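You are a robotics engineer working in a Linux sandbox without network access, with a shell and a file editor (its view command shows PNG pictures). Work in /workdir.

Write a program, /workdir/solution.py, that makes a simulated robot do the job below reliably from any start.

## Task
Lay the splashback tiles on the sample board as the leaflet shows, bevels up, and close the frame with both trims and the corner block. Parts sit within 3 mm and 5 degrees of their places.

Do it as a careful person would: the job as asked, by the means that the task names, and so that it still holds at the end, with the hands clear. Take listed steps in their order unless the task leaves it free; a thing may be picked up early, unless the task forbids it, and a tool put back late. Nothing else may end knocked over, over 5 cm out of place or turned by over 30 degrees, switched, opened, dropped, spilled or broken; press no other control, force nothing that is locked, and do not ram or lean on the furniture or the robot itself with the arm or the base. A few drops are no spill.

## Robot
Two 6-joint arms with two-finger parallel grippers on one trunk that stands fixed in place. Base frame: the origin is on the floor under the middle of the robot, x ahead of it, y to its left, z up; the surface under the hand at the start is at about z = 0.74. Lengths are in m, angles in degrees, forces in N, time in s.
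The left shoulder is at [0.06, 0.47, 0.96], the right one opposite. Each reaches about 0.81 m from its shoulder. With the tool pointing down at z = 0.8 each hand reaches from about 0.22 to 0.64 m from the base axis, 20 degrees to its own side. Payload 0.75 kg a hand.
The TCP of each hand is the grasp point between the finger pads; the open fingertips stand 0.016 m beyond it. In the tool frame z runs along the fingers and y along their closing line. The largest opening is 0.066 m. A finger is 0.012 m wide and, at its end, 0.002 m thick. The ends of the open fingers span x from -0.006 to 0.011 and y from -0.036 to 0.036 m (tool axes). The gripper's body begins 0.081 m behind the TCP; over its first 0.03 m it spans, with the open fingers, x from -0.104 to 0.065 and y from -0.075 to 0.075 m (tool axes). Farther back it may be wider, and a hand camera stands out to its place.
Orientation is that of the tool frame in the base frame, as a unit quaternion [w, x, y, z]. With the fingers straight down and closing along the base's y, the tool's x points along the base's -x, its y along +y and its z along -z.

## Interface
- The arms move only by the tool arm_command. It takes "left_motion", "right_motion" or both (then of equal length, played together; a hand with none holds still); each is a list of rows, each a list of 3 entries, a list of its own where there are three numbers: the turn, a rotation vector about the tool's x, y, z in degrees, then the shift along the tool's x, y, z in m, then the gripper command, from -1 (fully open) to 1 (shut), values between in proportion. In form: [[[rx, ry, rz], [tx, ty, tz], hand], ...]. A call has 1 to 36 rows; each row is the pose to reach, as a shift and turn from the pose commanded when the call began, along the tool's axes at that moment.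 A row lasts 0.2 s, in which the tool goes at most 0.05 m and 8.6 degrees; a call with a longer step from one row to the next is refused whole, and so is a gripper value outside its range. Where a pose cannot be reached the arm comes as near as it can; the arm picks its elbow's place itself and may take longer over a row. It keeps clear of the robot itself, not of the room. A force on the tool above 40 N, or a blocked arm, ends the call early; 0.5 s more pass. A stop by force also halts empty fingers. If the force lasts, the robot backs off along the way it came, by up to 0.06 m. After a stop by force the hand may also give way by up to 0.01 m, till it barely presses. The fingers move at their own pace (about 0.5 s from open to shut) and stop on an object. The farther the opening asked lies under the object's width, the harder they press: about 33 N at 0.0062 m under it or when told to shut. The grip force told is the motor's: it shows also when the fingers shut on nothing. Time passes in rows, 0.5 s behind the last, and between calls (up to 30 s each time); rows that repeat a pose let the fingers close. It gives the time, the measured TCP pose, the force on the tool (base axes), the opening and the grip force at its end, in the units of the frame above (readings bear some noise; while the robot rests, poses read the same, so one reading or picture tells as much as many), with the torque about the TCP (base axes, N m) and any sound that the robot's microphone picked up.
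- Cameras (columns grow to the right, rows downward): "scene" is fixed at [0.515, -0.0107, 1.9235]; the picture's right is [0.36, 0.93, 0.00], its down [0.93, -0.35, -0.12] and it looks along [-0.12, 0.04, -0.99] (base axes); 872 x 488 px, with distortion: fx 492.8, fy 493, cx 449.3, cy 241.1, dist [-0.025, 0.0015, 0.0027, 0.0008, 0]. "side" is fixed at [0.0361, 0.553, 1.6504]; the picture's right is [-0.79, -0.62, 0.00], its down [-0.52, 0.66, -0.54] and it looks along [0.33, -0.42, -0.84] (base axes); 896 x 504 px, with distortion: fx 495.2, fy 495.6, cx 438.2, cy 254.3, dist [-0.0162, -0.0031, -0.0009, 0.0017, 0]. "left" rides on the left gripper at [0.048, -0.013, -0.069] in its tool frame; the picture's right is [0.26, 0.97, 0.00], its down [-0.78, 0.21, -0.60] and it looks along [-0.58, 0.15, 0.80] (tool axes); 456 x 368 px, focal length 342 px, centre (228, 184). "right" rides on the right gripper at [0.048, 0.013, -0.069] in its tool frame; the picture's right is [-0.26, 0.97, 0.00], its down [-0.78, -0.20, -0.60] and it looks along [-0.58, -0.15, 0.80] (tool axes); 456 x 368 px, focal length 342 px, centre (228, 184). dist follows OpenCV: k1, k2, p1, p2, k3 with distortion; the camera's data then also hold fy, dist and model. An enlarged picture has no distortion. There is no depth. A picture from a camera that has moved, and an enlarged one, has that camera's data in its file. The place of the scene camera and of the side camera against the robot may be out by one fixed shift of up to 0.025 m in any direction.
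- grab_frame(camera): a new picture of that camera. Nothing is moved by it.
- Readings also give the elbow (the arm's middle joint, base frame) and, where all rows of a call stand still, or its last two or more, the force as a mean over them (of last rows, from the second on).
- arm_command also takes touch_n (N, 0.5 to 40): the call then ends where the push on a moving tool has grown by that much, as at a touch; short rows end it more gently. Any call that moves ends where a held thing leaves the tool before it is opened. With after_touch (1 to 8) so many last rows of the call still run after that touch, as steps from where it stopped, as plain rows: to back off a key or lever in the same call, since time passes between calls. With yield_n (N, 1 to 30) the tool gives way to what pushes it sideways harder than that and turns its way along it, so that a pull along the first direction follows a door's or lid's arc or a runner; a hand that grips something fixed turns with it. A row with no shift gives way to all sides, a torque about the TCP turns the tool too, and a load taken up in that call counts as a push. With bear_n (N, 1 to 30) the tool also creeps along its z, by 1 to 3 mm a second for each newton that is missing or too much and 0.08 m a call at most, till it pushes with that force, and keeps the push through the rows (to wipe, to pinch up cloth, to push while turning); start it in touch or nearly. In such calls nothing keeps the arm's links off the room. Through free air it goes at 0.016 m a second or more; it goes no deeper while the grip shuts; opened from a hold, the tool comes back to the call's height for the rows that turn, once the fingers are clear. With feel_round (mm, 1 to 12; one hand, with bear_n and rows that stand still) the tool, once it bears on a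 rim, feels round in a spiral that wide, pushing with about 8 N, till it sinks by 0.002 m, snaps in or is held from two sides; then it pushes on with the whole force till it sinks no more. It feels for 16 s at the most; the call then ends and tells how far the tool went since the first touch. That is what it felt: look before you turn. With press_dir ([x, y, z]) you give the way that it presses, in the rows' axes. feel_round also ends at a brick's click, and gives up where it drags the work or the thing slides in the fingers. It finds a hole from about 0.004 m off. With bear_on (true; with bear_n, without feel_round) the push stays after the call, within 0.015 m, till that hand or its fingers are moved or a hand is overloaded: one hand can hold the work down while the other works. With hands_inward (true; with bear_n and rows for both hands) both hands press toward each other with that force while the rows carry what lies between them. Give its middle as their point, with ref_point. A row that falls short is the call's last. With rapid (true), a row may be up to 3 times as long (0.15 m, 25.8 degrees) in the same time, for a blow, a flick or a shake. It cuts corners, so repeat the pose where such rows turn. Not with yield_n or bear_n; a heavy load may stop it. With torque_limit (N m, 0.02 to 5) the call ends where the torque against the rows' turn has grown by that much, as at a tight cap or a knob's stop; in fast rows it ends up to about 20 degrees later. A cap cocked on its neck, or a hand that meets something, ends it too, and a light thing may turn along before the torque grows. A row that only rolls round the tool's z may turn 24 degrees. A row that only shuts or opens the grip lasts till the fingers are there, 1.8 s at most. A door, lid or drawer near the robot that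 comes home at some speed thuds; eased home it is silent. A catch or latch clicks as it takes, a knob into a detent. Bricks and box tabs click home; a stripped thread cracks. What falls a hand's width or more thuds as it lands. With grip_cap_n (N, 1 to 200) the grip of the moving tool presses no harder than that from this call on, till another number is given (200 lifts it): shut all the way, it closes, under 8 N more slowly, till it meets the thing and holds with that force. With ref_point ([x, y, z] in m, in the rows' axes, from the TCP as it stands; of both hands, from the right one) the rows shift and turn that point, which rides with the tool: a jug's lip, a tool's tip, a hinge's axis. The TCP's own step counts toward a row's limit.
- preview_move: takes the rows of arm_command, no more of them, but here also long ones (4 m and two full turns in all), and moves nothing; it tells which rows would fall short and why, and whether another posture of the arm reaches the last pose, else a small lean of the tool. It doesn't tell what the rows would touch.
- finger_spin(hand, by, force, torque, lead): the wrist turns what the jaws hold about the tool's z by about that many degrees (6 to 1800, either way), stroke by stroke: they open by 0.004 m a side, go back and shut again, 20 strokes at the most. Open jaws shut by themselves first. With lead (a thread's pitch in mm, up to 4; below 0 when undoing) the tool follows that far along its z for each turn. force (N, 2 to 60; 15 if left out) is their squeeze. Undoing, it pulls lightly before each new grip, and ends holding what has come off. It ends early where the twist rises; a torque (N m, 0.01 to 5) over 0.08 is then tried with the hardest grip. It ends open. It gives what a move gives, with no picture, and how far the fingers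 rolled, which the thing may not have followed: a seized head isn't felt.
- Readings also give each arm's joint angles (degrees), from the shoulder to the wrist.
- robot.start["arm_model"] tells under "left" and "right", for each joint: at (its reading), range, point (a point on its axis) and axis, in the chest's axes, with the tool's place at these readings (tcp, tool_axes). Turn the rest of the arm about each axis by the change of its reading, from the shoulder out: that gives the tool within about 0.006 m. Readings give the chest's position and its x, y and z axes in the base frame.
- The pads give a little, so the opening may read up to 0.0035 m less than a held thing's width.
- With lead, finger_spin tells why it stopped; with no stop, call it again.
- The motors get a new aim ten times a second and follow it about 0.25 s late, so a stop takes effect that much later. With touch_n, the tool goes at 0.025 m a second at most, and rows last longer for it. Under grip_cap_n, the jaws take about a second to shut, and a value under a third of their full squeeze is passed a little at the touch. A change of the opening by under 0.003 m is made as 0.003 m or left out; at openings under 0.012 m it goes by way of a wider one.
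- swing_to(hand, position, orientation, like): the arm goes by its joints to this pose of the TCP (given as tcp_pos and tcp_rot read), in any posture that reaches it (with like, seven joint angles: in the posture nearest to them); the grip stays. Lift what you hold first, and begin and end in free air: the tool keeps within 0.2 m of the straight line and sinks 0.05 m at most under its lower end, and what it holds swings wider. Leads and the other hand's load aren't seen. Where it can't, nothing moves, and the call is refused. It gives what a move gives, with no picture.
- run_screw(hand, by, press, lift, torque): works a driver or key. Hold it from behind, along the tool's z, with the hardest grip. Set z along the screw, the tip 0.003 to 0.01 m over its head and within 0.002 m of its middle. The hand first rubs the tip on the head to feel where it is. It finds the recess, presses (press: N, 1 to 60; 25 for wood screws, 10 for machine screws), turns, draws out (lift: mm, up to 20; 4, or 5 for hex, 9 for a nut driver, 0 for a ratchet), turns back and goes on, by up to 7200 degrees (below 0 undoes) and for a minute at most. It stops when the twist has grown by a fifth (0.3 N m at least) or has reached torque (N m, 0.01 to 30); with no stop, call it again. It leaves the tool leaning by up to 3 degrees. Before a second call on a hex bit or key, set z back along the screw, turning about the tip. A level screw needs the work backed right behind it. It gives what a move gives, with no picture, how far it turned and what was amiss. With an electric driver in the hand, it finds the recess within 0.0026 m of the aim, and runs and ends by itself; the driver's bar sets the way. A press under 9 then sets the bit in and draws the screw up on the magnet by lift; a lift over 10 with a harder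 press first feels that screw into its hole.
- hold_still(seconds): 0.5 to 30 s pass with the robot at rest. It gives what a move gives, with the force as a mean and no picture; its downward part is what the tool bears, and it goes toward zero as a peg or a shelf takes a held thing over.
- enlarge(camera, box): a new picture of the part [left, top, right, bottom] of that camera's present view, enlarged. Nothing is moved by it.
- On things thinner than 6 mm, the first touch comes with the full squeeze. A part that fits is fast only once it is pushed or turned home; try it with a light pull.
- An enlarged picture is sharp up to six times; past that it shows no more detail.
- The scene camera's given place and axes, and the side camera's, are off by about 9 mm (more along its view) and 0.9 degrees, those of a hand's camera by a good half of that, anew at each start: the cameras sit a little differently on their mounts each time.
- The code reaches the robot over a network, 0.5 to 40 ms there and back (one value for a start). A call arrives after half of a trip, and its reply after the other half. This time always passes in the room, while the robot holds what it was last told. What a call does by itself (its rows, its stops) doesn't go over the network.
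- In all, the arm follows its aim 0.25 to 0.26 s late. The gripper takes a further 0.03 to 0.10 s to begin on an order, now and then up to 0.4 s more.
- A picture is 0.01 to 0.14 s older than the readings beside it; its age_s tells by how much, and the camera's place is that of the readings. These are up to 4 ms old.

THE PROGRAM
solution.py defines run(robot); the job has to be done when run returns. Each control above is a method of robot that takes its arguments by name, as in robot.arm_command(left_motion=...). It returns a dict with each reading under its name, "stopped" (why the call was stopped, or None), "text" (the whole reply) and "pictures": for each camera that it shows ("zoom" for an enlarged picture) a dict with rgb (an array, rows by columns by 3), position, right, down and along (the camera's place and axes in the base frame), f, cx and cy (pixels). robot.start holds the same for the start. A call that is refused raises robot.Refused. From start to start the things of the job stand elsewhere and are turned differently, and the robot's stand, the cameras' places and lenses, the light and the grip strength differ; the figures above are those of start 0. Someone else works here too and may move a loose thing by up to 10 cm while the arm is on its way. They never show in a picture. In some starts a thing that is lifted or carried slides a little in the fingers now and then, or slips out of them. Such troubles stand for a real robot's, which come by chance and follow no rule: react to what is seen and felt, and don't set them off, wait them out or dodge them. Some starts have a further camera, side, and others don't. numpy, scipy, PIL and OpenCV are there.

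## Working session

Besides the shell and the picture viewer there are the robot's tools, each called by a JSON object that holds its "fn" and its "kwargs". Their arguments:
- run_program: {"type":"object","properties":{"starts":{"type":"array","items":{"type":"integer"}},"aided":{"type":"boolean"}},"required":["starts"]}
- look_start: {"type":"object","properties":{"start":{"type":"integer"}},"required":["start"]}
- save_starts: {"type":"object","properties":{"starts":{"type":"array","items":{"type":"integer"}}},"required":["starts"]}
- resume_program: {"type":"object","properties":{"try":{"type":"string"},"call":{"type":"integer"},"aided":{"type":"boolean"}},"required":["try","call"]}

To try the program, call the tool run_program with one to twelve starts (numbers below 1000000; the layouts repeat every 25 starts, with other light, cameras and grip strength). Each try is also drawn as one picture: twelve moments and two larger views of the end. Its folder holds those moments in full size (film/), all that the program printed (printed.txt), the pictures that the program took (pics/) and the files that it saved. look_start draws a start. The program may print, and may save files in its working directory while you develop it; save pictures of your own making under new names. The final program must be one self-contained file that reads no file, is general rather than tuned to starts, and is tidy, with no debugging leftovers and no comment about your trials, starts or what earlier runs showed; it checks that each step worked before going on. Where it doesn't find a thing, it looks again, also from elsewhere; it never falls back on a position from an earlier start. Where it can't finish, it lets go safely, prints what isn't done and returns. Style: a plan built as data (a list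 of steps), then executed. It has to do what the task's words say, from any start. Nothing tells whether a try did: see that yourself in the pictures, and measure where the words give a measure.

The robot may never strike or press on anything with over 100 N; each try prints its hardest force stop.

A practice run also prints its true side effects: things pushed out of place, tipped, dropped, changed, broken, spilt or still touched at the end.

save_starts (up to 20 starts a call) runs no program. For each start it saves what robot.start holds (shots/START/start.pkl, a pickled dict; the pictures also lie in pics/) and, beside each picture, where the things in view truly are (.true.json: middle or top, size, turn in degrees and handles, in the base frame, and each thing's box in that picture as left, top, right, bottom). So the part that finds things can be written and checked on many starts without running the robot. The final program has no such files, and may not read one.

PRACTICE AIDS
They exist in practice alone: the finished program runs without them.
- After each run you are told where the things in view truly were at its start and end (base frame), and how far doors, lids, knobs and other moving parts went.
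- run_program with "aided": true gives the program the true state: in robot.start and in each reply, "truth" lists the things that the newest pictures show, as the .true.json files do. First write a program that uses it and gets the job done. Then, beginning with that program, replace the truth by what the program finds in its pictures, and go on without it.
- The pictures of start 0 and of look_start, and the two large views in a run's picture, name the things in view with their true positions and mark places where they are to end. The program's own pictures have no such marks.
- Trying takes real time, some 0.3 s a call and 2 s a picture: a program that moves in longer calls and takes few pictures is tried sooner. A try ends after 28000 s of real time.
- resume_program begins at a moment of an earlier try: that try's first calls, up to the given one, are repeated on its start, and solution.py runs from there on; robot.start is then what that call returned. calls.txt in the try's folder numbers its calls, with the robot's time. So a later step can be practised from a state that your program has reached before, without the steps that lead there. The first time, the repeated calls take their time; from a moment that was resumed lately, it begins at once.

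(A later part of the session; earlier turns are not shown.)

{"fn": "run_program", "kwargs": {"starts": [227,228,229,230,231,232,233,234,235,236,237,238]}}

```text
start 227: the program ran to its end; ended at 1489 s after 964 calls; force stops 0; side effects: none; picture: runs/052_start227/film.png
truly, at the start (base frame, m): black tile middle [0.357, 0.377, 0.745], turned -129.0 degrees; black tile middle [0.446, 0.136, 0.745], turned -84.0 degrees; black tile middle [0.336, -0.359, 0.745], turned 106.0 degrees; grey half tile middle [0.581, -0.395, 0.745], turned -9.0 degrees; grey tile middle [0.344, 0.119, 0.745], turned -95.0 degrees; grey tile middle [0.543, 0.317, 0.745], turned -90.0 degrees; grey half tile middle [0.715, -0.423, 0.745], turned -109.0 degrees; black tile middle [0.681, 0.152, 0.745], turned 129.0 degrees; green tile middle [0.377, -0.503, 0.745], turned -82.0 degrees; black tile middle [0.735, 0.311, 0.745], turned -172.0 degrees; grey half tile middle [0.422, -0.353, 0.745], turned -164.0 degrees; grey tile middle [0.459, 0.294, 0.745], turned -92.0 degrees; grey tile middle [0.558, 0.124, 0.745], turned -59.0 degrees; grey half tile middle [0.477, -0.43, 0.745], turned -83.0 degrees; short oak trim middle [0.428, -0.607, 0.747], turned -177.0 degrees; long oak trim middle [0.33, -0.128, 0.747], turned 96.0 degrees
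truly, at the end (base frame, m): black tile middle [0.59, -0.248, 0.757], turned -90.0 degrees; black tile middle [0.59, -0.149, 0.757], turned -90.0 degrees; black tile middle [0.59, -0.05, 0.757], turned -90.0 degrees; grey half tile middle [0.541, -0.026, 0.757], turned 0.0 degrees; grey tile middle [0.541, -0.1, 0.757], turned -90.0 degrees; grey tile middle [0.541, -0.198, 0.757], turned -90.0 degrees; grey half tile middle [0.442, -0.273, 0.757], turned -91.0 degrees; black tile middle [0.492, -0.249, 0.757], turned 90.0 degrees; green tile middle [0.492, -0.15, 0.757], turned -90.0 degrees; black tile middle [0.491, -0.051, 0.757], turned 90.0 degrees; grey half tile middle [0.442, -0.026, 0.757], turned 90.0 degrees; grey tile middle [0.442, -0.2, 0.757], turned -91.0 degrees; grey tile middle [0.441, -0.1, 0.757], turned -90.0 degrees; grey half tile middle [0.541, -0.272, 0.757], turned 0.0 degrees; short oak trim middle [0.515, -0.307, 0.759], turned -180.0 degrees; long oak trim middle [0.408, -0.15, 0.759], turned 90.0 degrees
[361 s, call 221] Trouble: the right arm was stopped: stopped in row 7 (right hand): the held thing left the tool; the commanded pose is now the measured one.
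[700 s, call 449] Trouble: the left arm was stopped: stopped in row 31 (left hand): the held thing left the tool; the commanded pose is now the measured one.
[1122 s, call 719] Trouble: the grey tile is not where it should be.
[1489 s, call 964] All tiles are laid and the frame is closed.
cpu 196 s

start 228: the program ran to its end; ended at 1750 s after 1182 calls; force stops 0; side effects: none; picture: runs/052_start228/film.png
truly, at the start (base frame, m): black tile middle [0.384, 0.435, 0.745], turned 125.0 degrees; black tile middle [0.73, 0.39, 0.745], turned -86.0 degrees; black tile middle [0.406, -0.299, 0.745], turned -143.0 degrees; grey half tile middle [0.396, -0.506, 0.745], turned -25.0 degrees; grey tile middle [0.396, 0.285, 0.745], turned -84.0 degrees; grey tile middle [0.497, 0.199, 0.745], turned -60.0 degrees; grey half tile middle [0.596, -0.344, 0.745], turned 11.0 degrees; black tile middle [0.68, 0.244, 0.745], turned -38.0 degrees; green tile middle [0.5, -0.547, 0.745], turned 25.0 degrees; black tile middle [0.617, 0.401, 0.745], turned 115.0 degrees; grey half tile middle [0.481, -0.405, 0.745], turned 97.0 degrees; grey tile middle [0.501, 0.339, 0.745], turned -100.0 degrees; grey tile middle [0.497, 0.438, 0.745], turned 2.0 degrees; grey half tile middle [0.58, -0.436, 0.745], turned 50.0 degrees; short oak trim middle [0.719, -0.406, 0.747], turned 50.0 degrees; long oak trim middle [0.387, -0.058, 0.747], turned -85.0 degrees
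truly, at the end (base frame, m): black tile middle [0.541, 0.05, 0.757], turned -90.0 degrees; black tile middle [0.542, -0.149, 0.757], turned -90.0 degrees; black tile middle [0.64, -0.05, 0.757], turned 90.0 degrees; grey half tile middle [0.492, -0.174, 0.757], turned 0.0 degrees; grey tile middle [0.591, 0.0, 0.757], turned 90.0 degrees; grey tile middle [0.492, 0.0, 0.757], turned -90.0 degrees; grey half tile middle [0.591, 0.074, 0.757], turned 0.0 degrees; black tile middle [0.64, -0.148, 0.757], turned 90.0 degrees; green tile middle [0.542, -0.049, 0.757], turned -90.0 degrees; black tile middle [0.64, 0.05, 0.757], turned 90.0 degrees; grey half tile middle [0.492, 0.074, 0.757], turned -91.0 degrees; grey tile middle [0.591, -0.099, 0.757], turned 90.0 degrees; grey tile middle [0.492, -0.1, 0.757], turned 90.0 degrees; grey half tile middle [0.591, -0.174, 0.757], turned 90.0 degrees; short oak trim middle [0.565, -0.207, 0.759], turned 0.0 degrees; long oak trim middle [0.458, -0.05, 0.759], turned -90.0 degrees
[88 s, call 50] Trouble: the black tile is not where it should be.
[336 s, call 206] Trouble: the left arm was stopped: stopped in row 16 (left hand): the held thing left the tool; the commanded pose is now the measured one.
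[386 s, call 248] Trouble: the right arm was stopped: stopped in row 6 (right hand): the held thing left the tool; the commanded pose is now the measured one.
[736 s, call 470] Trouble: the grey tile cannot be set down as it is held.
[1257 s, call 834] Trouble: the right arm was stopped: stopped in row 9 (right hand): the held thing left the tool; the commanded pose is now the measured one.
[1678 s, call 1108] Trouble: the right arm was stopped: stopped in row 19 (right hand): the held thing left the tool; the commanded pose is now the measured one.
[1750 s, call 1182] All tiles are laid and the frame is closed.
cpu 230 s

start 229: the program ran to its end; ended at 1385 s after 875 calls; force stops 0; side effects: none; picture: runs/052_start229/film.png
truly, at the start (base frame, m): black tile middle [0.612, 0.344, 0.745], turned -67.0 degrees; black tile middle [0.414, 0.066, 0.745], turned 88.0 degrees; black tile middle [0.469, -0.488, 0.745], turned 94.0 degrees; grey half tile middle [0.392, -0.394, 0.745], turned 26.0 degrees; grey tile middle [0.401, 0.184, 0.745], turned 23.0 degrees; grey tile middle [0.727, 0.237, 0.745], turned 160.0 degrees; grey half tile middle [0.68, -0.333, 0.745], turned -116.0 degrees; black tile middle [0.612, 0.091, 0.745], turned -80.0 degrees; green tile middle [0.44, -0.586, 0.745], turned -5.0 degrees; black tile middle [0.424, 0.349, 0.745], turned -174.0 degrees; grey half tile middle [0.594, -0.544, 0.745], turned -133.0 degrees; grey tile middle [0.387, 0.273, 0.745], turned -175.0 degrees; grey tile middle [0.53, 0.16, 0.745], turned -96.0 degrees; grey half tile middle [0.759, -0.549, 0.745], turned 14.0 degrees; short oak trim middle [0.621, -0.416, 0.747], turned -13.0 degrees; long oak trim middle [0.355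, -0.112, 0.747], turned -93.0 degrees
truly, at the end (base frame, m): black tile middle [0.491, -0.051, 0.757], turned -89.0 degrees; black tile middle [0.59, -0.05, 0.757], turned 90.0 degrees; black tile middle [0.59, -0.149, 0.757], turned -90.0 degrees; grey half tile middle [0.442, -0.026, 0.757], turned 1.0 degrees; grey tile middle [0.541, -0.198, 0.757], turned -90.0 degrees; grey tile middle [0.442, -0.2, 0.757], turned -90.0 degrees; grey half tile middle [0.541, -0.026, 0.757], turned -90.0 degrees; black tile middle [0.492, -0.249, 0.757], turned -90.0 degrees; green tile middle [0.491, -0.149, 0.757], turned 91.0 degrees; black tile middle [0.59, -0.247, 0.757], turned -90.0 degrees; grey half tile middle [0.541, -0.273, 0.757], turned -90.0 degrees; grey tile middle [0.441, -0.1, 0.757], turned -89.0 degrees; grey tile middle [0.541, -0.099, 0.757], turned -90.0 degrees; grey half tile middle [0.44, -0.274, 0.757], turned -180.0 degrees; short oak trim middle [0.515, -0.307, 0.759], turned 0.0 degrees; long oak trim middle [0.407, -0.15, 0.759], turned 90.0 degrees
[1384 s, call 875] All tiles are laid and the frame is closed.
cpu 143 s

start 230: the program ran to its end; ended at 1667 s after 1110 calls; force stops 0; side effects: none; picture: runs/052_start230/film.png
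truly, at the start (base frame, m): black tile middle [0.302, 0.31, 0.745], turned -3.0 degrees; black tile middle [0.38, 0.182, 0.745], turned -87.0 degrees; black tile middle [0.391, -0.38, 0.745], turned 80.0 degrees; grey half tile middle [0.378, -0.275, 0.745], turned 143.0 degrees; grey tile middle [0.285, 0.185, 0.745], turned 117.0 degrees; grey tile middle [0.452, 0.378, 0.745], turned -91.0 degrees; grey half tile middle [0.639, -0.275, 0.745], turned 169.0 degrees; black tile middle [0.576, 0.26, 0.745], turned -170.0 degrees; green tile middle [0.278, -0.575, 0.745], turned 69.0 degrees; black tile middle [0.602, 0.406, 0.745], turned 95.0 degrees; grey half tile middle [0.381, -0.497, 0.745], turned -154.0 degrees; grey tile middle [0.315, 0.456, 0.745], turned 162.0 degrees; grey tile middle [0.461, 0.23, 0.745], turned -98.0 degrees; grey half tile middle [0.516, -0.492, 0.745], turned 24.0 degrees; short oak trim middle [0.56, -0.372, 0.747], turned 178.0 degrees; long oak trim middle [0.272, -0.102, 0.747], turned -95.0 degrees
truly, at the end (base frame, m): black tile middle [0.441, -0.148, 0.757], turned 90.0 degrees; black tile middle [0.441, 0.05, 0.757], turned -90.0 degrees; black tile middle [0.54, -0.049, 0.757], turned 90.0 degrees; grey half tile middle [0.391, 0.074, 0.757], turned -90.0 degrees; grey tile middle [0.392, 0.001, 0.757], turned 90.0 degrees; grey tile middle [0.491, 0.001, 0.757], turned -90.0 degrees; grey half tile middle [0.491, 0.074, 0.757], turned -180.0 degrees; black tile middle [0.54, -0.147, 0.757], turned 90.0 degrees; green tile middle [0.441, -0.049, 0.757], turned -90.0 degrees; black tile middle [0.54, 0.05, 0.757], turned 90.0 degrees; grey half tile middle [0.392, -0.174, 0.757], turned 180.0 degrees; grey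 tile middle [0.392, -0.1, 0.757], turned -90.0 degrees; grey tile middle [0.491, -0.098, 0.757], turned -90.0 degrees; grey half tile middle [0.491, -0.173, 0.757], turned 90.0 degrees; short oak trim middle [0.465, -0.207, 0.759], turned 180.0 degrees; long oak trim middle [0.357, -0.05, 0.759], turned -90.0 degrees
[617 s, call 394] Trouble: the left arm was stopped: stopped in row 6 (left hand): the held thing left the tool; the commanded pose is now the measured one.
[1666 s, call 1110] All tiles are laid and the frame is closed.
cpu 142 s

start 231: the program ran to its end; ended at 1618 s after 982 calls; force stops 0; side effects: none; picture: runs/052_start231/film.png
truly, at the start (base frame, m): black tile middle [0.397, 0.467, 0.745], turned -79.0 degrees; black tile middle [0.498, 0.273, 0.745], turned -92.0 degrees; black tile middle [0.395, -0.232, 0.745], turned -81.0 degrees; grey half tile middle [0.475, -0.248, 0.745], turned -92.0 degrees; grey tile middle [0.405, 0.283, 0.745], turned 178.0 degrees; grey tile middle [0.575, 0.4, 0.745], turned -88.0 degrees; grey half tile middle [0.486, -0.419, 0.745], turned 99.0 degrees; black tile middle [0.728, 0.326, 0.745], turned -119.0 degrees; green tile middle [0.577, -0.351, 0.745], turned 66.0 degrees; black tile middle [0.77, 0.456, 0.745], turned 106.0 degrees; grey half tile middle [0.585, -0.542, 0.745], turned 167.0 degrees; grey tile middle [0.501, 0.531, 0.745], turned 41.0 degrees; grey tile middle [0.612, 0.234, 0.745], turned 84.0 degrees; grey half tile middle [0.547, -0.224, 0.745], turned -12.0 degrees; short oak trim middle [0.774, -0.335, 0.747], turned 154.0 degrees; long oak trim middle [0.374, 0.06, 0.747], turned -103.0 degrees
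truly, at the end (base frame, m): black tile middle [0.64, -0.099, 0.757], turned -90.0 degrees; black tile middle [0.64, 0.1, 0.757], turned -90.0 degrees; black tile middle [0.64, 0.001, 0.757], turned 90.0 degrees; grey half tile middle [0.491, 0.125, 0.757], turned -180.0 degrees; grey tile middle [0.591, -0.048, 0.757], turned -90.0 degrees; grey tile middle [0.591, 0.051, 0.757], turned -90.0 degrees; grey half tile middle [0.492, -0.123, 0.757], turned 89.0 degrees; black tile middle [0.541, 0.1, 0.757], turned 91.0 degrees; green tile middle [0.542, 0.0, 0.757], turned 90.0 degrees; black tile middle [0.542, -0.099, 0.757], turned 90.0 degrees; grey half tile middle [0.59, 0.125, 0.757], turned -180.0 degrees; grey tile middle [0.492, 0.05, 0.757], turned -90.0 degrees; grey tile middle [0.492, -0.05, 0.757], turned 89.0 degrees; grey half tile middle [0.591, -0.122, 0.757], turned 0.0 degrees; short oak trim middle [0.565, -0.157, 0.759], turned -180.0 degrees; long oak trim middle [0.457, 0.0, 0.759], turned -90.0 degrees
[412 s, call 234] Trouble: the black tile has gone from under the hand.
[1618 s, call 982] All tiles are laid and the frame is closed.
cpu 164 s

start 232: the program ran to its end; ended at 1789 s after 1132 calls; force stops 0; side effects: none; picture: runs/052_start232/film.png
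truly, at the start (base frame, m): black tile middle [0.408, 0.447, 0.745], turned -76.0 degrees; black tile middle [0.772, 0.378, 0.745], turned 162.0 degrees; black tile middle [0.496, -0.404, 0.745], turned -148.0 degrees; grey half tile middle [0.447, -0.212, 0.745], turned -71.0 degrees; grey tile middle [0.41, 0.306, 0.745], turned -95.0 degrees; grey tile middle [0.558, 0.434, 0.745], turned -85.0 degrees; grey half tile middle [0.729, -0.365, 0.745], turned -97.0 degrees; black tile middle [0.656, 0.335, 0.745], turned -88.0 degrees; green tile middle [0.383, -0.37, 0.745], turned 98.0 degrees; black tile middle [0.666, 0.481, 0.745], turned 104.0 degrees; grey half tile middle [0.402, -0.114, 0.745], turned -178.0 degrees; grey tile middle [0.49, 0.45, 0.745], turned -90.0 degrees; grey tile middle [0.56, 0.296, 0.745], turned -63.0 degrees; grey half tile middle [0.404, 0.005, 0.745], turned -176.0 degrees; short oak trim middle [0.608, -0.235, 0.747], turned 161.0 degrees; long oak trim middle [0.345, 0.052, 0.747], turned 91.0 degrees
truly, at the end (base frame, m): black tile middle [0.64, 0.15, 0.757], turned 90.0 degrees; black tile middle [0.542, -0.049, 0.757], turned 90.0 degrees; black tile middle [0.64, 0.051, 0.757], turned -90.0 degrees; grey half tile middle [0.492, -0.073, 0.757], turned 179.0 degrees; grey tile middle [0.591, 0.002, 0.757], turned 90.0 degrees; grey tile middle [0.591, 0.1, 0.757], turned -90.0 degrees; grey half tile middle [0.591, -0.073, 0.757], turned -90.0 degrees; black tile middle [0.54, 0.15, 0.757], turned -90.0 degrees; green tile middle [0.541, 0.05, 0.757], turned -90.0 degrees; black tile middle [0.64, -0.048, 0.757], turned 90.0 degrees; grey half tile middle [0.491, 0.174, 0.757], turned -90.0 degrees; grey tile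 middle [0.492, 0.001, 0.757], turned -90.0 degrees; grey tile middle [0.491, 0.1, 0.757], turned -89.0 degrees; grey half tile middle [0.591, 0.175, 0.757], turned 180.0 degrees; short oak trim middle [0.565, -0.107, 0.759], turned 180.0 degrees; long oak trim middle [0.457, 0.05, 0.759], turned -90.0 degrees
[239 s, call 136] Trouble: the left arm was stopped: stopped in row 5 (left hand): the held thing left the tool; the commanded pose is now the measured one.
[1463 s, call 873] Trouble: the grey tile cannot be set down as it is held.
[1498 s, call 899] Trouble: the left arm was stopped: stopped in row 6 (left hand): the held thing left the tool; the commanded pose is now the measured one.
[1789 s, call 1132] All tiles are laid and the frame is closed.
cpu 189 s

start 233: the program ran to its end; ended at 1386 s after 841 calls; force stops 0; side effects: none; picture: runs/052_start233/film.png
truly, at the start (base frame, m): black tile middle [0.34, 0.468, 0.745], turned -83.0 degrees; black tile middle [0.44, 0.218, 0.745], turned 70.0 degrees; black tile middle [0.352, -0.283, 0.745], turned -179.0 degrees; grey half tile middle [0.53, -0.297, 0.745], turned -120.0 degrees; grey tile middle [0.345, 0.244, 0.745], turned -75.0 degrees; grey tile middle [0.714, 0.324, 0.745], turned 64.0 degrees; grey half tile middle [0.699, -0.469, 0.745], turned -79.0 degrees; black tile middle [0.607, 0.212, 0.745], turned 104.0 degrees; green tile middle [0.338, -0.415, 0.745], turned -54.0 degrees; black tile middle [0.588, 0.345, 0.745], turned 60.0 degrees; grey half tile middle [0.47, -0.408, 0.745], turned 22.0 degrees; grey tile middle [0.466, 0.401, 0.745], turned 42.0 degrees; grey tile middle [0.525, 0.215, 0.745], turned -88.0 degrees; grey half tile middle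 [0.67, -0.293, 0.745], turned -114.0 degrees; short oak trim middle [0.658, -0.384, 0.747], turned -17.0 degrees; long oak trim middle [0.351, -0.026, 0.747], turned -94.0 degrees
truly, at the end (base frame, m): black tile middle [0.491, -0.149, 0.757], turned 91.0 degrees; black tile middle [0.491, 0.05, 0.757], turned 90.0 degrees; black tile middle [0.59, -0.049, 0.757], turned 90.0 degrees; grey half tile middle [0.541, -0.173, 0.757], turned -90.0 degrees; grey tile middle [0.441, 0.001, 0.757], turned -90.0 degrees; grey tile middle [0.442, -0.1, 0.757], turned -90.0 degrees; grey half tile middle [0.442, -0.174, 0.757], turned -90.0 degrees; black tile middle [0.59, 0.05, 0.757], turned 90.0 degrees; green tile middle [0.491, -0.049, 0.757], turned -89.0 degrees; black tile middle [0.59, -0.148, 0.757], turned -90.0 degrees; grey half tile middle [0.442, 0.074, 0.757], turned 180.0 degrees; grey tile middle [0.541, -0.099, 0.757], turned 90.0 degrees; grey tile middle [0.541, 0.001, 0.757], turned -90.0 degrees; grey half tile middle [0.541, 0.074, 0.757], turned 0.0 degrees; short oak trim middle [0.515, -0.207, 0.759], turned 0.0 degrees; long oak trim middle [0.407, -0.05, 0.759], turned -90.0 degrees
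[1386 s, call 841] All tiles are laid and the frame is closed.
cpu 169 s

start 234: the program ran to its end; ended at 1734 s after 1109 calls; force stops 0; side effects: none; picture: runs/052_start234/film.png
truly, at the start (base frame, m): black tile middle [0.411, 0.408, 0.745], turned -98.0 degrees; black tile middle [0.503, 0.258, 0.745], turned -87.0 degrees; black tile middle [0.438, -0.249, 0.745], turned -93.0 degrees; grey half tile middle [0.397, -0.368, 0.745], turned 140.0 degrees; grey tile middle [0.424, 0.253, 0.745], turned -88.0 degrees; grey tile middle [0.597, 0.413, 0.745], turned 120.0 degrees; grey half tile middle [0.701, -0.302, 0.745], turned -164.0 degrees; black tile middle [0.672, 0.223, 0.745], turned -30.0 degrees; green tile middle [0.482, -0.425, 0.745], turned -95.0 degrees; black tile middle [0.715, 0.342, 0.745], turned -2.0 degrees; grey half tile middle [0.603, -0.318, 0.745], turned -170.0 degrees; grey tile middle [0.495, 0.432, 0.745], turned -97.0 degrees; grey tile middle [0.576, 0.289, 0.745], turned -90.0 degrees; grey half tile middle [0.515, -0.3, 0.745], turned -151.0 degrees; short oak trim middle [0.767, -0.382, 0.747], turned 173.0 degrees; long oak trim middle [0.39, -0.033, 0.747], turned -99.0 degrees
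truly, at the end (base frame, m): black tile middle [0.542, 0.1, 0.757], turned -90.0 degrees; black tile middle [0.64, -0.099, 0.757], turned -90.0 degrees; black tile middle [0.64, 0.001, 0.757], turned 90.0 degrees; grey half tile middle [0.493, -0.124, 0.757], turned 90.0 degrees; grey tile middle [0.492, -0.05, 0.757], turned -90.0 degrees; grey tile middle [0.491, 0.049, 0.757], turned 90.0 degrees; grey half tile middle [0.492, 0.124, 0.757], turned -89.0 degrees; black tile middle [0.64, 0.099, 0.757], turned -90.0 degrees; green tile middle [0.541, 0.001, 0.757], turned 90.0 degrees; black tile middle [0.542, -0.099, 0.757], turned -90.0 degrees; grey half tile middle [0.591, 0.124, 0.757], turned 180.0 degrees; grey tile middle [0.591, -0.049, 0.757], turned -90.0 degrees; grey tile middle [0.591, 0.05, 0.757], turned -90.0 degrees; grey half tile middle [0.591, -0.123, 0.757], turned -90.0 degrees; short oak trim middle [0.565, -0.157, 0.759], turned 180.0 degrees; long oak trim middle [0.458, 0.0, 0.759], turned -90.0 degrees
[624 s, call 374] Trouble: the grey tile does not go down.
[1733 s, call 1109] All tiles are laid and the frame is closed.
cpu 184 s

start 235: the program ran to its end; ended at 1595 s after 972 calls; force stops 0; side effects: none; picture: runs/052_start235/film.png
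truly, at the start (base frame, m): black tile middle [0.417, 0.518, 0.745], turned 44.0 degrees; black tile middle [0.5, 0.271, 0.745], turned -91.0 degrees; black tile middle [0.391, -0.285, 0.745], turned 161.0 degrees; grey half tile middle [0.5, -0.235, 0.745], turned -138.0 degrees; grey tile middle [0.401, 0.285, 0.745], turned 27.0 degrees; grey tile middle [0.579, 0.406, 0.745], turned -117.0 degrees; grey half tile middle [0.645, -0.45, 0.745], turned -145.0 degrees; black tile middle [0.749, 0.321, 0.745], turned -111.0 degrees; green tile middle [0.628, -0.203, 0.745], turned -2.0 degrees; black tile middle [0.77, 0.456, 0.745], turned 167.0 degrees; grey half tile middle [0.522, -0.39, 0.745], turned 52.0 degrees; grey tile middle [0.49, 0.4, 0.745], turned -90.0 degrees; grey tile middle [0.597, 0.236, 0.745], turned -98.0 degrees; grey half tile middle [0.581, -0.281, 0.745], turned 143.0 degrees; short oak trim middle [0.73, -0.312, 0.747], turned 154.0 degrees; long oak trim middle [0.394, 0.071, 0.747], turned -80.0 degrees
truly, at the end (base frame, m): black tile middle [0.64, 0.001, 0.757], turned 90.0 degrees; black tile middle [0.64, 0.1, 0.757], turned -90.0 degrees; black tile middle [0.64, -0.099, 0.757], turned 90.0 degrees; grey half tile middle [0.591, 0.124, 0.757], turned -180.0 degrees; grey tile middle [0.492, -0.049, 0.757], turned 89.0 degrees; grey tile middle [0.591, -0.048, 0.757], turned 90.0 degrees; grey half tile middle [0.591, -0.123, 0.757], turned -90.0 degrees; black tile middle [0.542, -0.098, 0.757], turned 90.0 degrees; green tile middle [0.542, 0.001, 0.757], turned 90.0 degrees; black tile middle [0.541, 0.1, 0.757], turned 90.0 degrees; grey half tile middle [0.492, -0.123, 0.757], turned -1.0 degrees; grey tile middle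 [0.491, 0.05, 0.757], turned -90.0 degrees; grey tile middle [0.591, 0.051, 0.757], turned -90.0 degrees; grey half tile middle [0.492, 0.124, 0.757], turned -90.0 degrees; short oak trim middle [0.564, -0.157, 0.759], turned 180.0 degrees; long oak trim middle [0.457, 0.0, 0.759], turned -90.0 degrees
[354 s, call 197] Trouble: the black tile is not where it should be.
[1595 s, call 972] All tiles are laid and the frame is closed.
cpu 132 s

start 236: the program ran to its end; ended at 1304 s after 847 calls; force stops 0; side effects: none; picture: runs/052_start236/film.png
truly, at the start (base frame, m): black tile middle [0.324, 0.347, 0.745], turned -92.0 degrees; black tile middle [0.446, 0.218, 0.745], turned -93.0 degrees; black tile middle [0.356, -0.276, 0.745], turned -106.0 degrees; grey half tile middle [0.486, -0.345, 0.745], turned -80.0 degrees; grey tile middle [0.336, 0.209, 0.745], turned -123.0 degrees; grey tile middle [0.529, 0.433, 0.745], turned -110.0 degrees; grey half tile middle [0.741, -0.348, 0.745], turned -158.0 degrees; black tile middle [0.689, 0.293, 0.745], turned -177.0 degrees; green tile middle [0.389, -0.409, 0.745], turned 60.0 degrees; black tile middle [0.644, 0.459, 0.745], turned -136.0 degrees; grey half tile middle [0.625, -0.291, 0.745], turned 46.0 degrees; grey tile middle [0.446, 0.371, 0.745], turned -89.0 degrees; grey tile middle [0.595, 0.186, 0.745], turned -95.0 degrees; grey half tile middle [0.63, -0.371, 0.745], turned 87.0 degrees; short oak trim middle [0.541, -0.551, 0.747], turned -31.0 degrees; long oak trim middle [0.356, -0.038, 0.747], turned -85.0 degrees
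truly, at the end (base frame, m): black tile middle [0.492, -0.148, 0.757], turned 90.0 degrees; black tile middle [0.59, -0.148, 0.757], turned -90.0 degrees; black tile middle [0.59, -0.05, 0.757], turned 90.0 degrees; grey half tile middle [0.541, 0.075, 0.757], turned 90.0 degrees; grey tile middle [0.541, -0.099, 0.757], turned -90.0 degrees; grey tile middle [0.442, 0.0, 0.757], turned 91.0 degrees; grey half tile middle [0.443, -0.173, 0.757], turned 180.0 degrees; black tile middle [0.492, 0.049, 0.757], turned 90.0 degrees; green tile middle [0.492, -0.049, 0.757], turned 90.0 degrees; black tile middle [0.59, 0.05, 0.757], turned 90.0 degrees; grey half tile middle [0.442, 0.074, 0.757], turned 89.0 degrees; grey tile middle [0.442, -0.099, 0.757], turned -90.0 degrees; grey tile middle [0.541, 0.001, 0.757], turned -90.0 degrees; grey half tile middle [0.541, -0.173, 0.757], turned 90.0 degrees; short oak trim middle [0.515, -0.207, 0.759], turned 0.0 degrees; long oak trim middle [0.407, -0.05, 0.759], turned -90.0 degrees
[356 s, call 215] Trouble: the right arm was stopped: stopped in row 6 (right hand): the held thing left the tool; the commanded pose is now the measured one.
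[375 s, call 230] Trouble: the half tile is not where it should be.
[1304 s, call 847] All tiles are laid and the frame is closed.
cpu 111 s

start 237: the program ran to its end; ended at 1410 s after 888 calls; force stops 0; side effects: none; picture: runs/052_start237/film.png
truly, at the start (base frame, m): black tile middle [0.238, 0.506, 0.745], turned -61.0 degrees; black tile middle [0.353, 0.312, 0.745], turned -96.0 degrees; black tile middle [0.248, -0.191, 0.745], turned -131.0 degrees; grey half tile middle [0.346, -0.26, 0.745], turned 167.0 degrees; grey tile middle [0.238, 0.356, 0.745], turned 159.0 degrees; grey tile middle [0.445, 0.446, 0.745], turned 65.0 degrees; grey half tile middle [0.439, -0.338, 0.745], turned -124.0 degrees; black tile middle [0.535, 0.34, 0.745], turned -174.0 degrees; green tile middle [0.234, -0.335, 0.745], turned 95.0 degrees; black tile middle [0.695, 0.365, 0.745], turned 102.0 degrees; grey half tile middle [0.5, -0.461, 0.745], turned -10.0 degrees; grey tile middle [0.355, 0.469, 0.745], turned -85.0 degrees; grey tile middle [0.436, 0.281, 0.745], turned -89.0 degrees; grey half tile middle [0.43, -0.204, 0.745], turned 156.0 degrees; short oak trim middle [0.614, -0.299, 0.747], turned 69.0 degrees; long oak trim middle [0.225, 0.146, 0.747], turned -98.0 degrees
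truly, at the end (base frame, m): 
[95 s, call 52] Trouble: the left arm was stopped: stopped in row 24 (left hand): the held thing left the tool; the commanded pose is now the measured one.
[649 s, call 415] Trouble: the green tile is not where it should be.
[966 s, call 619] Trouble: the left arm was stopped: stopped in row 7 (left hand): the held thing left the tool; the commanded pose is now the measured one.
[1410 s, call 888] All tiles are laid and the frame is closed.
cpu 262 s

start 238: the program ran to its end; ended at 1388 s after 903 calls; force stops 0; side effects: none; picture: runs/052_start238/film.png
truly, at the start (base frame, m): black tile middle [0.294, 0.477, 0.745], turned 172.0 degrees; black tile middle [0.427, 0.36, 0.745], turned 39.0 degrees; black tile middle [0.311, -0.163, 0.745], turned -159.0 degrees; grey half tile middle [0.382, -0.4, 0.745], turned -90.0 degrees; grey tile middle [0.299, 0.34, 0.745], turned -88.0 degrees; grey tile middle [0.458, 0.508, 0.745], turned -90.0 degrees; grey half tile middle [0.516, -0.143, 0.745], turned -80.0 degrees; black tile middle [0.544, 0.394, 0.745], turned -113.0 degrees; green tile middle [0.347, -0.277, 0.745], turned -102.0 degrees; black tile middle [0.657, 0.425, 0.745], turned 128.0 degrees; grey half tile middle [0.416, -0.14, 0.745], turned -9.0 degrees; grey tile middle [0.391, 0.519, 0.745], turned -90.0 degrees; grey tile middle [0.552, 0.577, 0.745], turned -68.0 degrees; grey half tile middle [0.636, -0.175, 0.745], turned -86.0 degrees; short oak trim middle [0.617, -0.333, 0.747], turned -32.0 degrees; long oak trim middle [0.299, 0.044, 0.747], turned 106.0 degrees
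truly, at the end (base frame, m): black tile middle [0.442, 0.001, 0.757], turned -90.0 degrees; black tile middle [0.441, 0.2, 0.757], turned -90.0 degrees; black tile middle [0.54, 0.001, 0.757], turned 90.0 degrees; grey half tile middle [0.392, 0.224, 0.757], turned -90.0 degrees; grey tile middle [0.393, 0.052, 0.757], turned -90.0 degrees; grey tile middle [0.491, 0.052, 0.757], turned -90.0 degrees; grey half tile middle [0.491, -0.023, 0.757], turned 0.0 degrees; black tile middle [0.54, 0.2, 0.757], turned -90.0 degrees; green tile middle [0.442, 0.101, 0.757], turned 90.0 degrees; black tile middle [0.54, 0.101, 0.757], turned 90.0 degrees; grey half tile middle [0.49, 0.224, 0.757], turned 180.0 degrees; grey tile middle [0.391, 0.151, 0.757], turned 90.0 degrees; grey tile middle [0.491, 0.151, 0.757], turned -90.0 degrees; grey half tile middle [0.391, -0.023, 0.757], turned -88.0 degrees; short oak trim middle [0.465, -0.057, 0.759], turned 0.0 degrees; long oak trim middle [0.357, 0.1, 0.759], turned 90.0 degrees
[259 s, call 152] Trouble: the black tile has gone from under the hand.
[1387 s, call 903] All tiles are laid and the frame is closed.
cpu 88 s
```

View /workdir/runs/052_start237/film.png

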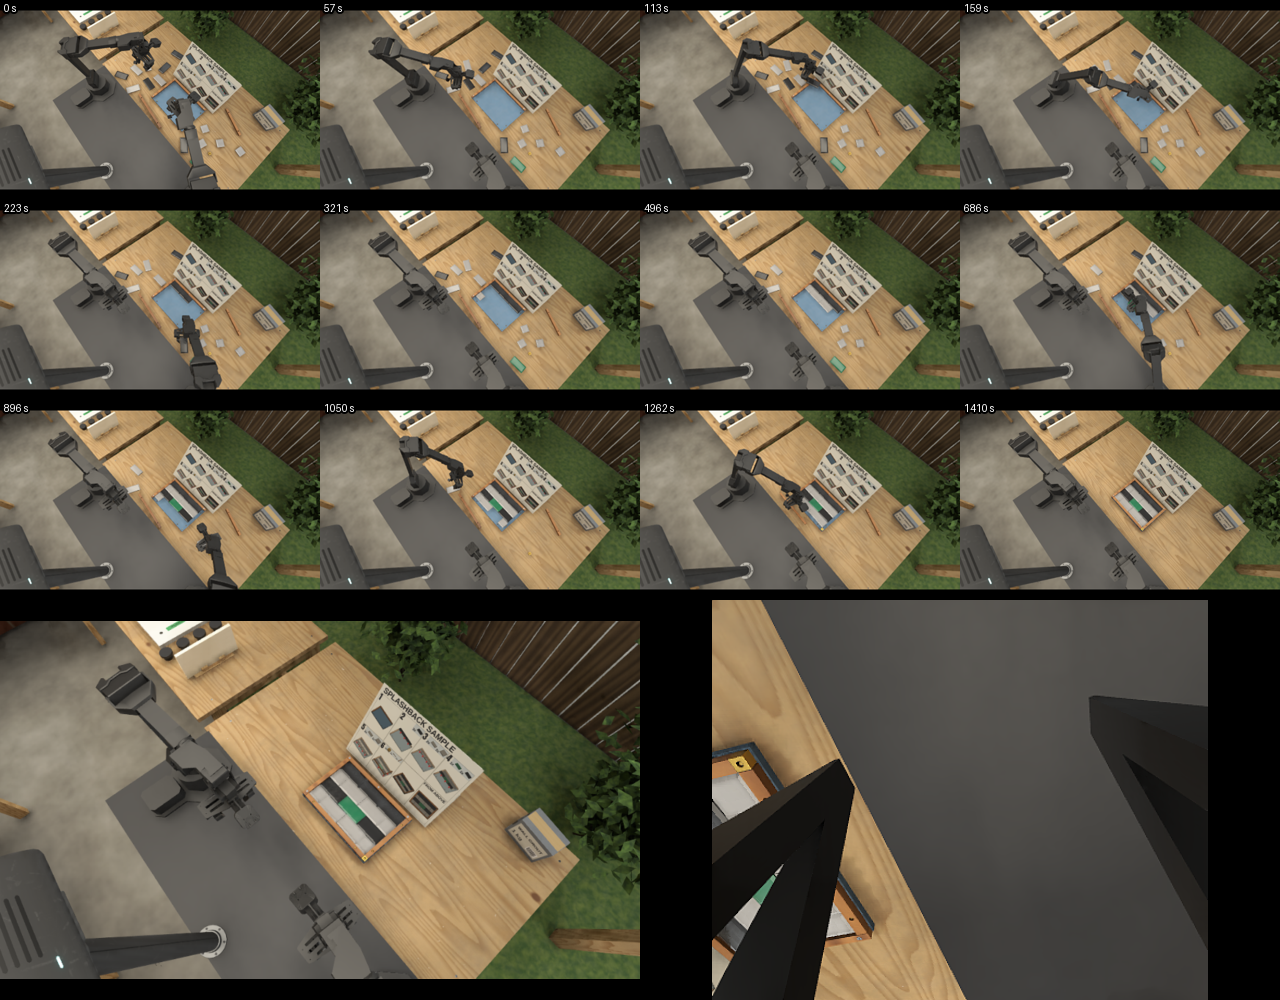

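```bash
cd /workdir; cat t51.py | head -20; python3 t51.py 052 | cut -c1-220; ls runs/052_start237 runs/052_start237/film
```

```text
import glob,re,sys,numpy as np
rows=[]
for f in sorted(glob.glob('runs/0[2-9]*/trace.txt')):
    if f<'runs/'+sys.argv[1]: continue
    t=open(f).read()
    if 'All tiles are laid' not in t: continue
    l=[x for x in t.split('\n') if 'survey:' in x][-1]
    d={int(k):(float(x),float(y),float(a)) for k,x,y,a in re.findall(r' (\d+):(-?[\d.]+),(-?[\d.]+)/(-?[\d.]+)',l)}
    if len(d)<17: continue
    a=np.array([d[k] for k in range(17)]); rows.append(a); h=np.hypot(a[:,0],a[:,1])
    print(f[5:-10],'max %.1f at %d'%(h.max(),h.argmax()),a[h.argmax()],'turn %.1f at %d'%(abs(a[:,2]).max(),abs(a[:,2]).argmax()))
r=np.array(rows); np.set_printoptions(precision=1,suppress=True,linewidth=200)
for n,v in (('mean x',r[...,0].mean(0)),('max x',r[...,0].max(0)),('min x',r[...,0].min(0)),('mean y',r[...,1].mean(0)),('max y',r[...,1].max(0)),('min y',r[...,1].min(0))): print(n,v)
052_start227 max 1.7 at 4 [ 1.   1.4 -0. ] turn 1.4 at 13
052_start228 max 2.0 at 8 [1.6 1.2 0.1] turn 1.3 at 10
052_start229 max 2.2 at 4 [1.5 1.6 0.1] turn 0.8 at 11
052_start230 max 2.9 at 1 [ 1.1 -2.7 -0.1] turn 0.4 at 12
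052_start231 max 2.6 at 5 [ 1.5  2.1 -0.1] turn 2.1 at 13
052_start232 max 2.0 at 4 [ 1.3  1.5 -0.2] turn 1.0 at 11
052_start233 max 2.1 at 4 [1.5 1.5 0.1] turn 0.7 at 7
052_start234 max 2.1 at 13 [ 2.  -0.5 -0.2] turn 0.8 at 10
052_start235 max 2.3 at 5 [ 1.5  1.7 -0. ] turn 1.0 at 12
052_start236 max 2.0 at 4 [ 1.4  1.4 -0. ] turn 0.7 at 10
052_start237 max 1.9 at 8 [ 1.9  0.4 -0.1] turn 0.6 at 12
052_start238 max 2.2 at 12 [ 1.9  1.1 -0.1] turn 2.0 at 13
mean x [ 1.   1.1  1.   1.1  1.4  1.3  1.3  1.2  1.6  1.5  1.1  0.9  1.5  1.2 -0.2  0.1 -0.3]
max x [1.1 1.2 1.2 1.5 1.5 1.5 1.5 1.9 1.9 1.7 1.7 1.5 1.9 2.  0.2 0.7 0. ]
min x [ 0.7  0.8  0.7  0.2  1.   1.   0.7 -0.   1.1  1.3  0.   0.1  0.9 -0.2 -0.5 -0.2 -0.6]
mean y [ 0.7  0.5 -0.3  1.   1.3  1.1  0.4  0.5  0.6  0.3  0.6  0.7 -0.  -0.  -0.2 -0.5 -0.2]
max y [1.  1.5 0.6 1.1 1.6 2.1 1.4 0.9 1.2 1.3 1.1 1.3 1.4 0.6 0.2 0.4 0.2]
min y [ 0.3 -2.7 -2.   0.7  0.5 -0.2 -0.5  0.  -0.1 -0.4 -0.2 -0.1 -0.9 -0.5 -0.6 -0.9 -1. ]
runs/052_start237:
calls.txt
film
film.png
pics
pics.pkl
printed.txt
solution.py
state0014.pkl
state0068.pkl
state0088.pkl
state0100.pkl
state0110.pkl
state0126.pkl
state0137.pkl
state0153.pkl
state0166.pkl
state0178.pkl
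state0190.pkl
state0205.pkl
state0215.pkl
state0225.pkl
state0236.pkl
state0247.pkl
state0262.pkl
state0272.pkl
state0283.pkl
state0303.pkl
state0315.pkl
state0331.pkl
state0342.pkl
state0353.pkl
state0364.pkl
state0376.pkl
state0392.pkl
state0403.pkl
state0413.pkl
state0431.pkl
state0447.pkl
state0459.pkl
state0471.pkl
state0488.pkl
state0500.pkl
state0511.pkl
state0523.pkl
state0538.pkl
state0553.pkl
state0565.pkl
state0575.pkl
state0590.pkl
state0601.pkl
state0612.pkl
state0635.pkl
state0651.pkl
state0662.pkl
state0674.pkl
state0691.pkl
state0703.pkl
state0715.pkl
state0726.pkl
state0738.pkl
state0759.pkl
state0777.pkl
state0789.pkl
state0823.pkl
state0862.pkl
state0888.pkl
trace.txt

runs/052_start237/film:
00_0s.png
01_57s.png
02_113s.png
03_159s.png
04_223s.png
05_321s.png
06_496s.png
07_686s.png
08_896s.png
09_1050s.png
10_1262s.png
11_1410s.png
```

```bash
cd /workdir && ls && wc -l src/*.py && diff -r src v/src_052 && echo same && cat mk.sh
```

```text
__pycache__
dev_board0.py
devlib.py
e1.py
e2.py
e3.py
e4.py
e5.py
e6.py
e7.py
ed.py
fin.py
lib0.py
mk.sh
mont.py
mont2.py
pics
runs
seed.py
shots
show.py
simall.sh
simr.sh
sm.py
solution.py
src
start0
t1.py
t10.py
t100.py
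t101.py
t102.py
t103.py
t104.py
t105.py
t11.py
t12.py
t13.py
t14.py
t15.py
t16.py
t17.py
t18.py
t19.py
t2.py
t20.py
t21.py
t22.py
t23.py
t24.py
t25.py
t26.py
t27.py
t28.py
t29.py
t3.py
t30.py
t31.py
t32.py
t33.py
t34.py
t35.py
t36.py
t37.py
t38.py
t39.py
t4.py
t40.py
t41.py
t42.py
t43.py
t44.py
t45.py
t46.py
t47.py
t48.py
t49.py
t5.py
t50.py
t51.py
t52.py
t53.py
t54.py
t55.py
t56.py
t57.py
t58.py
t58b.py
t59.py
t6.py
t60.py
t61.py
t62.py
t63.py
t64.py
t65.py
t66.py
t67.py
t68.py
t69.py
t7.py
t70.py
t71.py
t71b.py
t72.py
t72b.py
t73.py
t74.py
t75.py
t76.py
t77.py
t78.py
t79.py
t8.py
t80.py
t81.py
t82.py
t83.py
t84.py
t85.py
t86.py
t87.py
t88.py
t89.py
t9.py
t90.py
t91.py
t92.py
t93.py
t94.py
t95.py
t96.py
t97.py
t98.py
t99.py
thr.py
tr.sh
v
x1.py
x2.py
x3.py
x4.py
x_body.py
x_common.py
x_dev.py
x_drop.py
x_drop2.py
x_drop3.py
x_drop4.py
x_exp.py
x_pins.py
x_seed.py
   105 src/a_base.py
   163 src/b_shapes.py
   249 src/c_fit.py
    85 src/d1_find.py
   360 src/d2_room.py
    73 src/e_fingers.py
    50 src/f_kin.py
   187 src/g_arm.py
   399 src/h_plan.py
   357 src/i_hands.py
   268 src/j_job.py
  2296 total
same
cd /workdir; cat src/*.py x_dev.py "$@" > solution.py; python3 -m py_compile solution.py
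```

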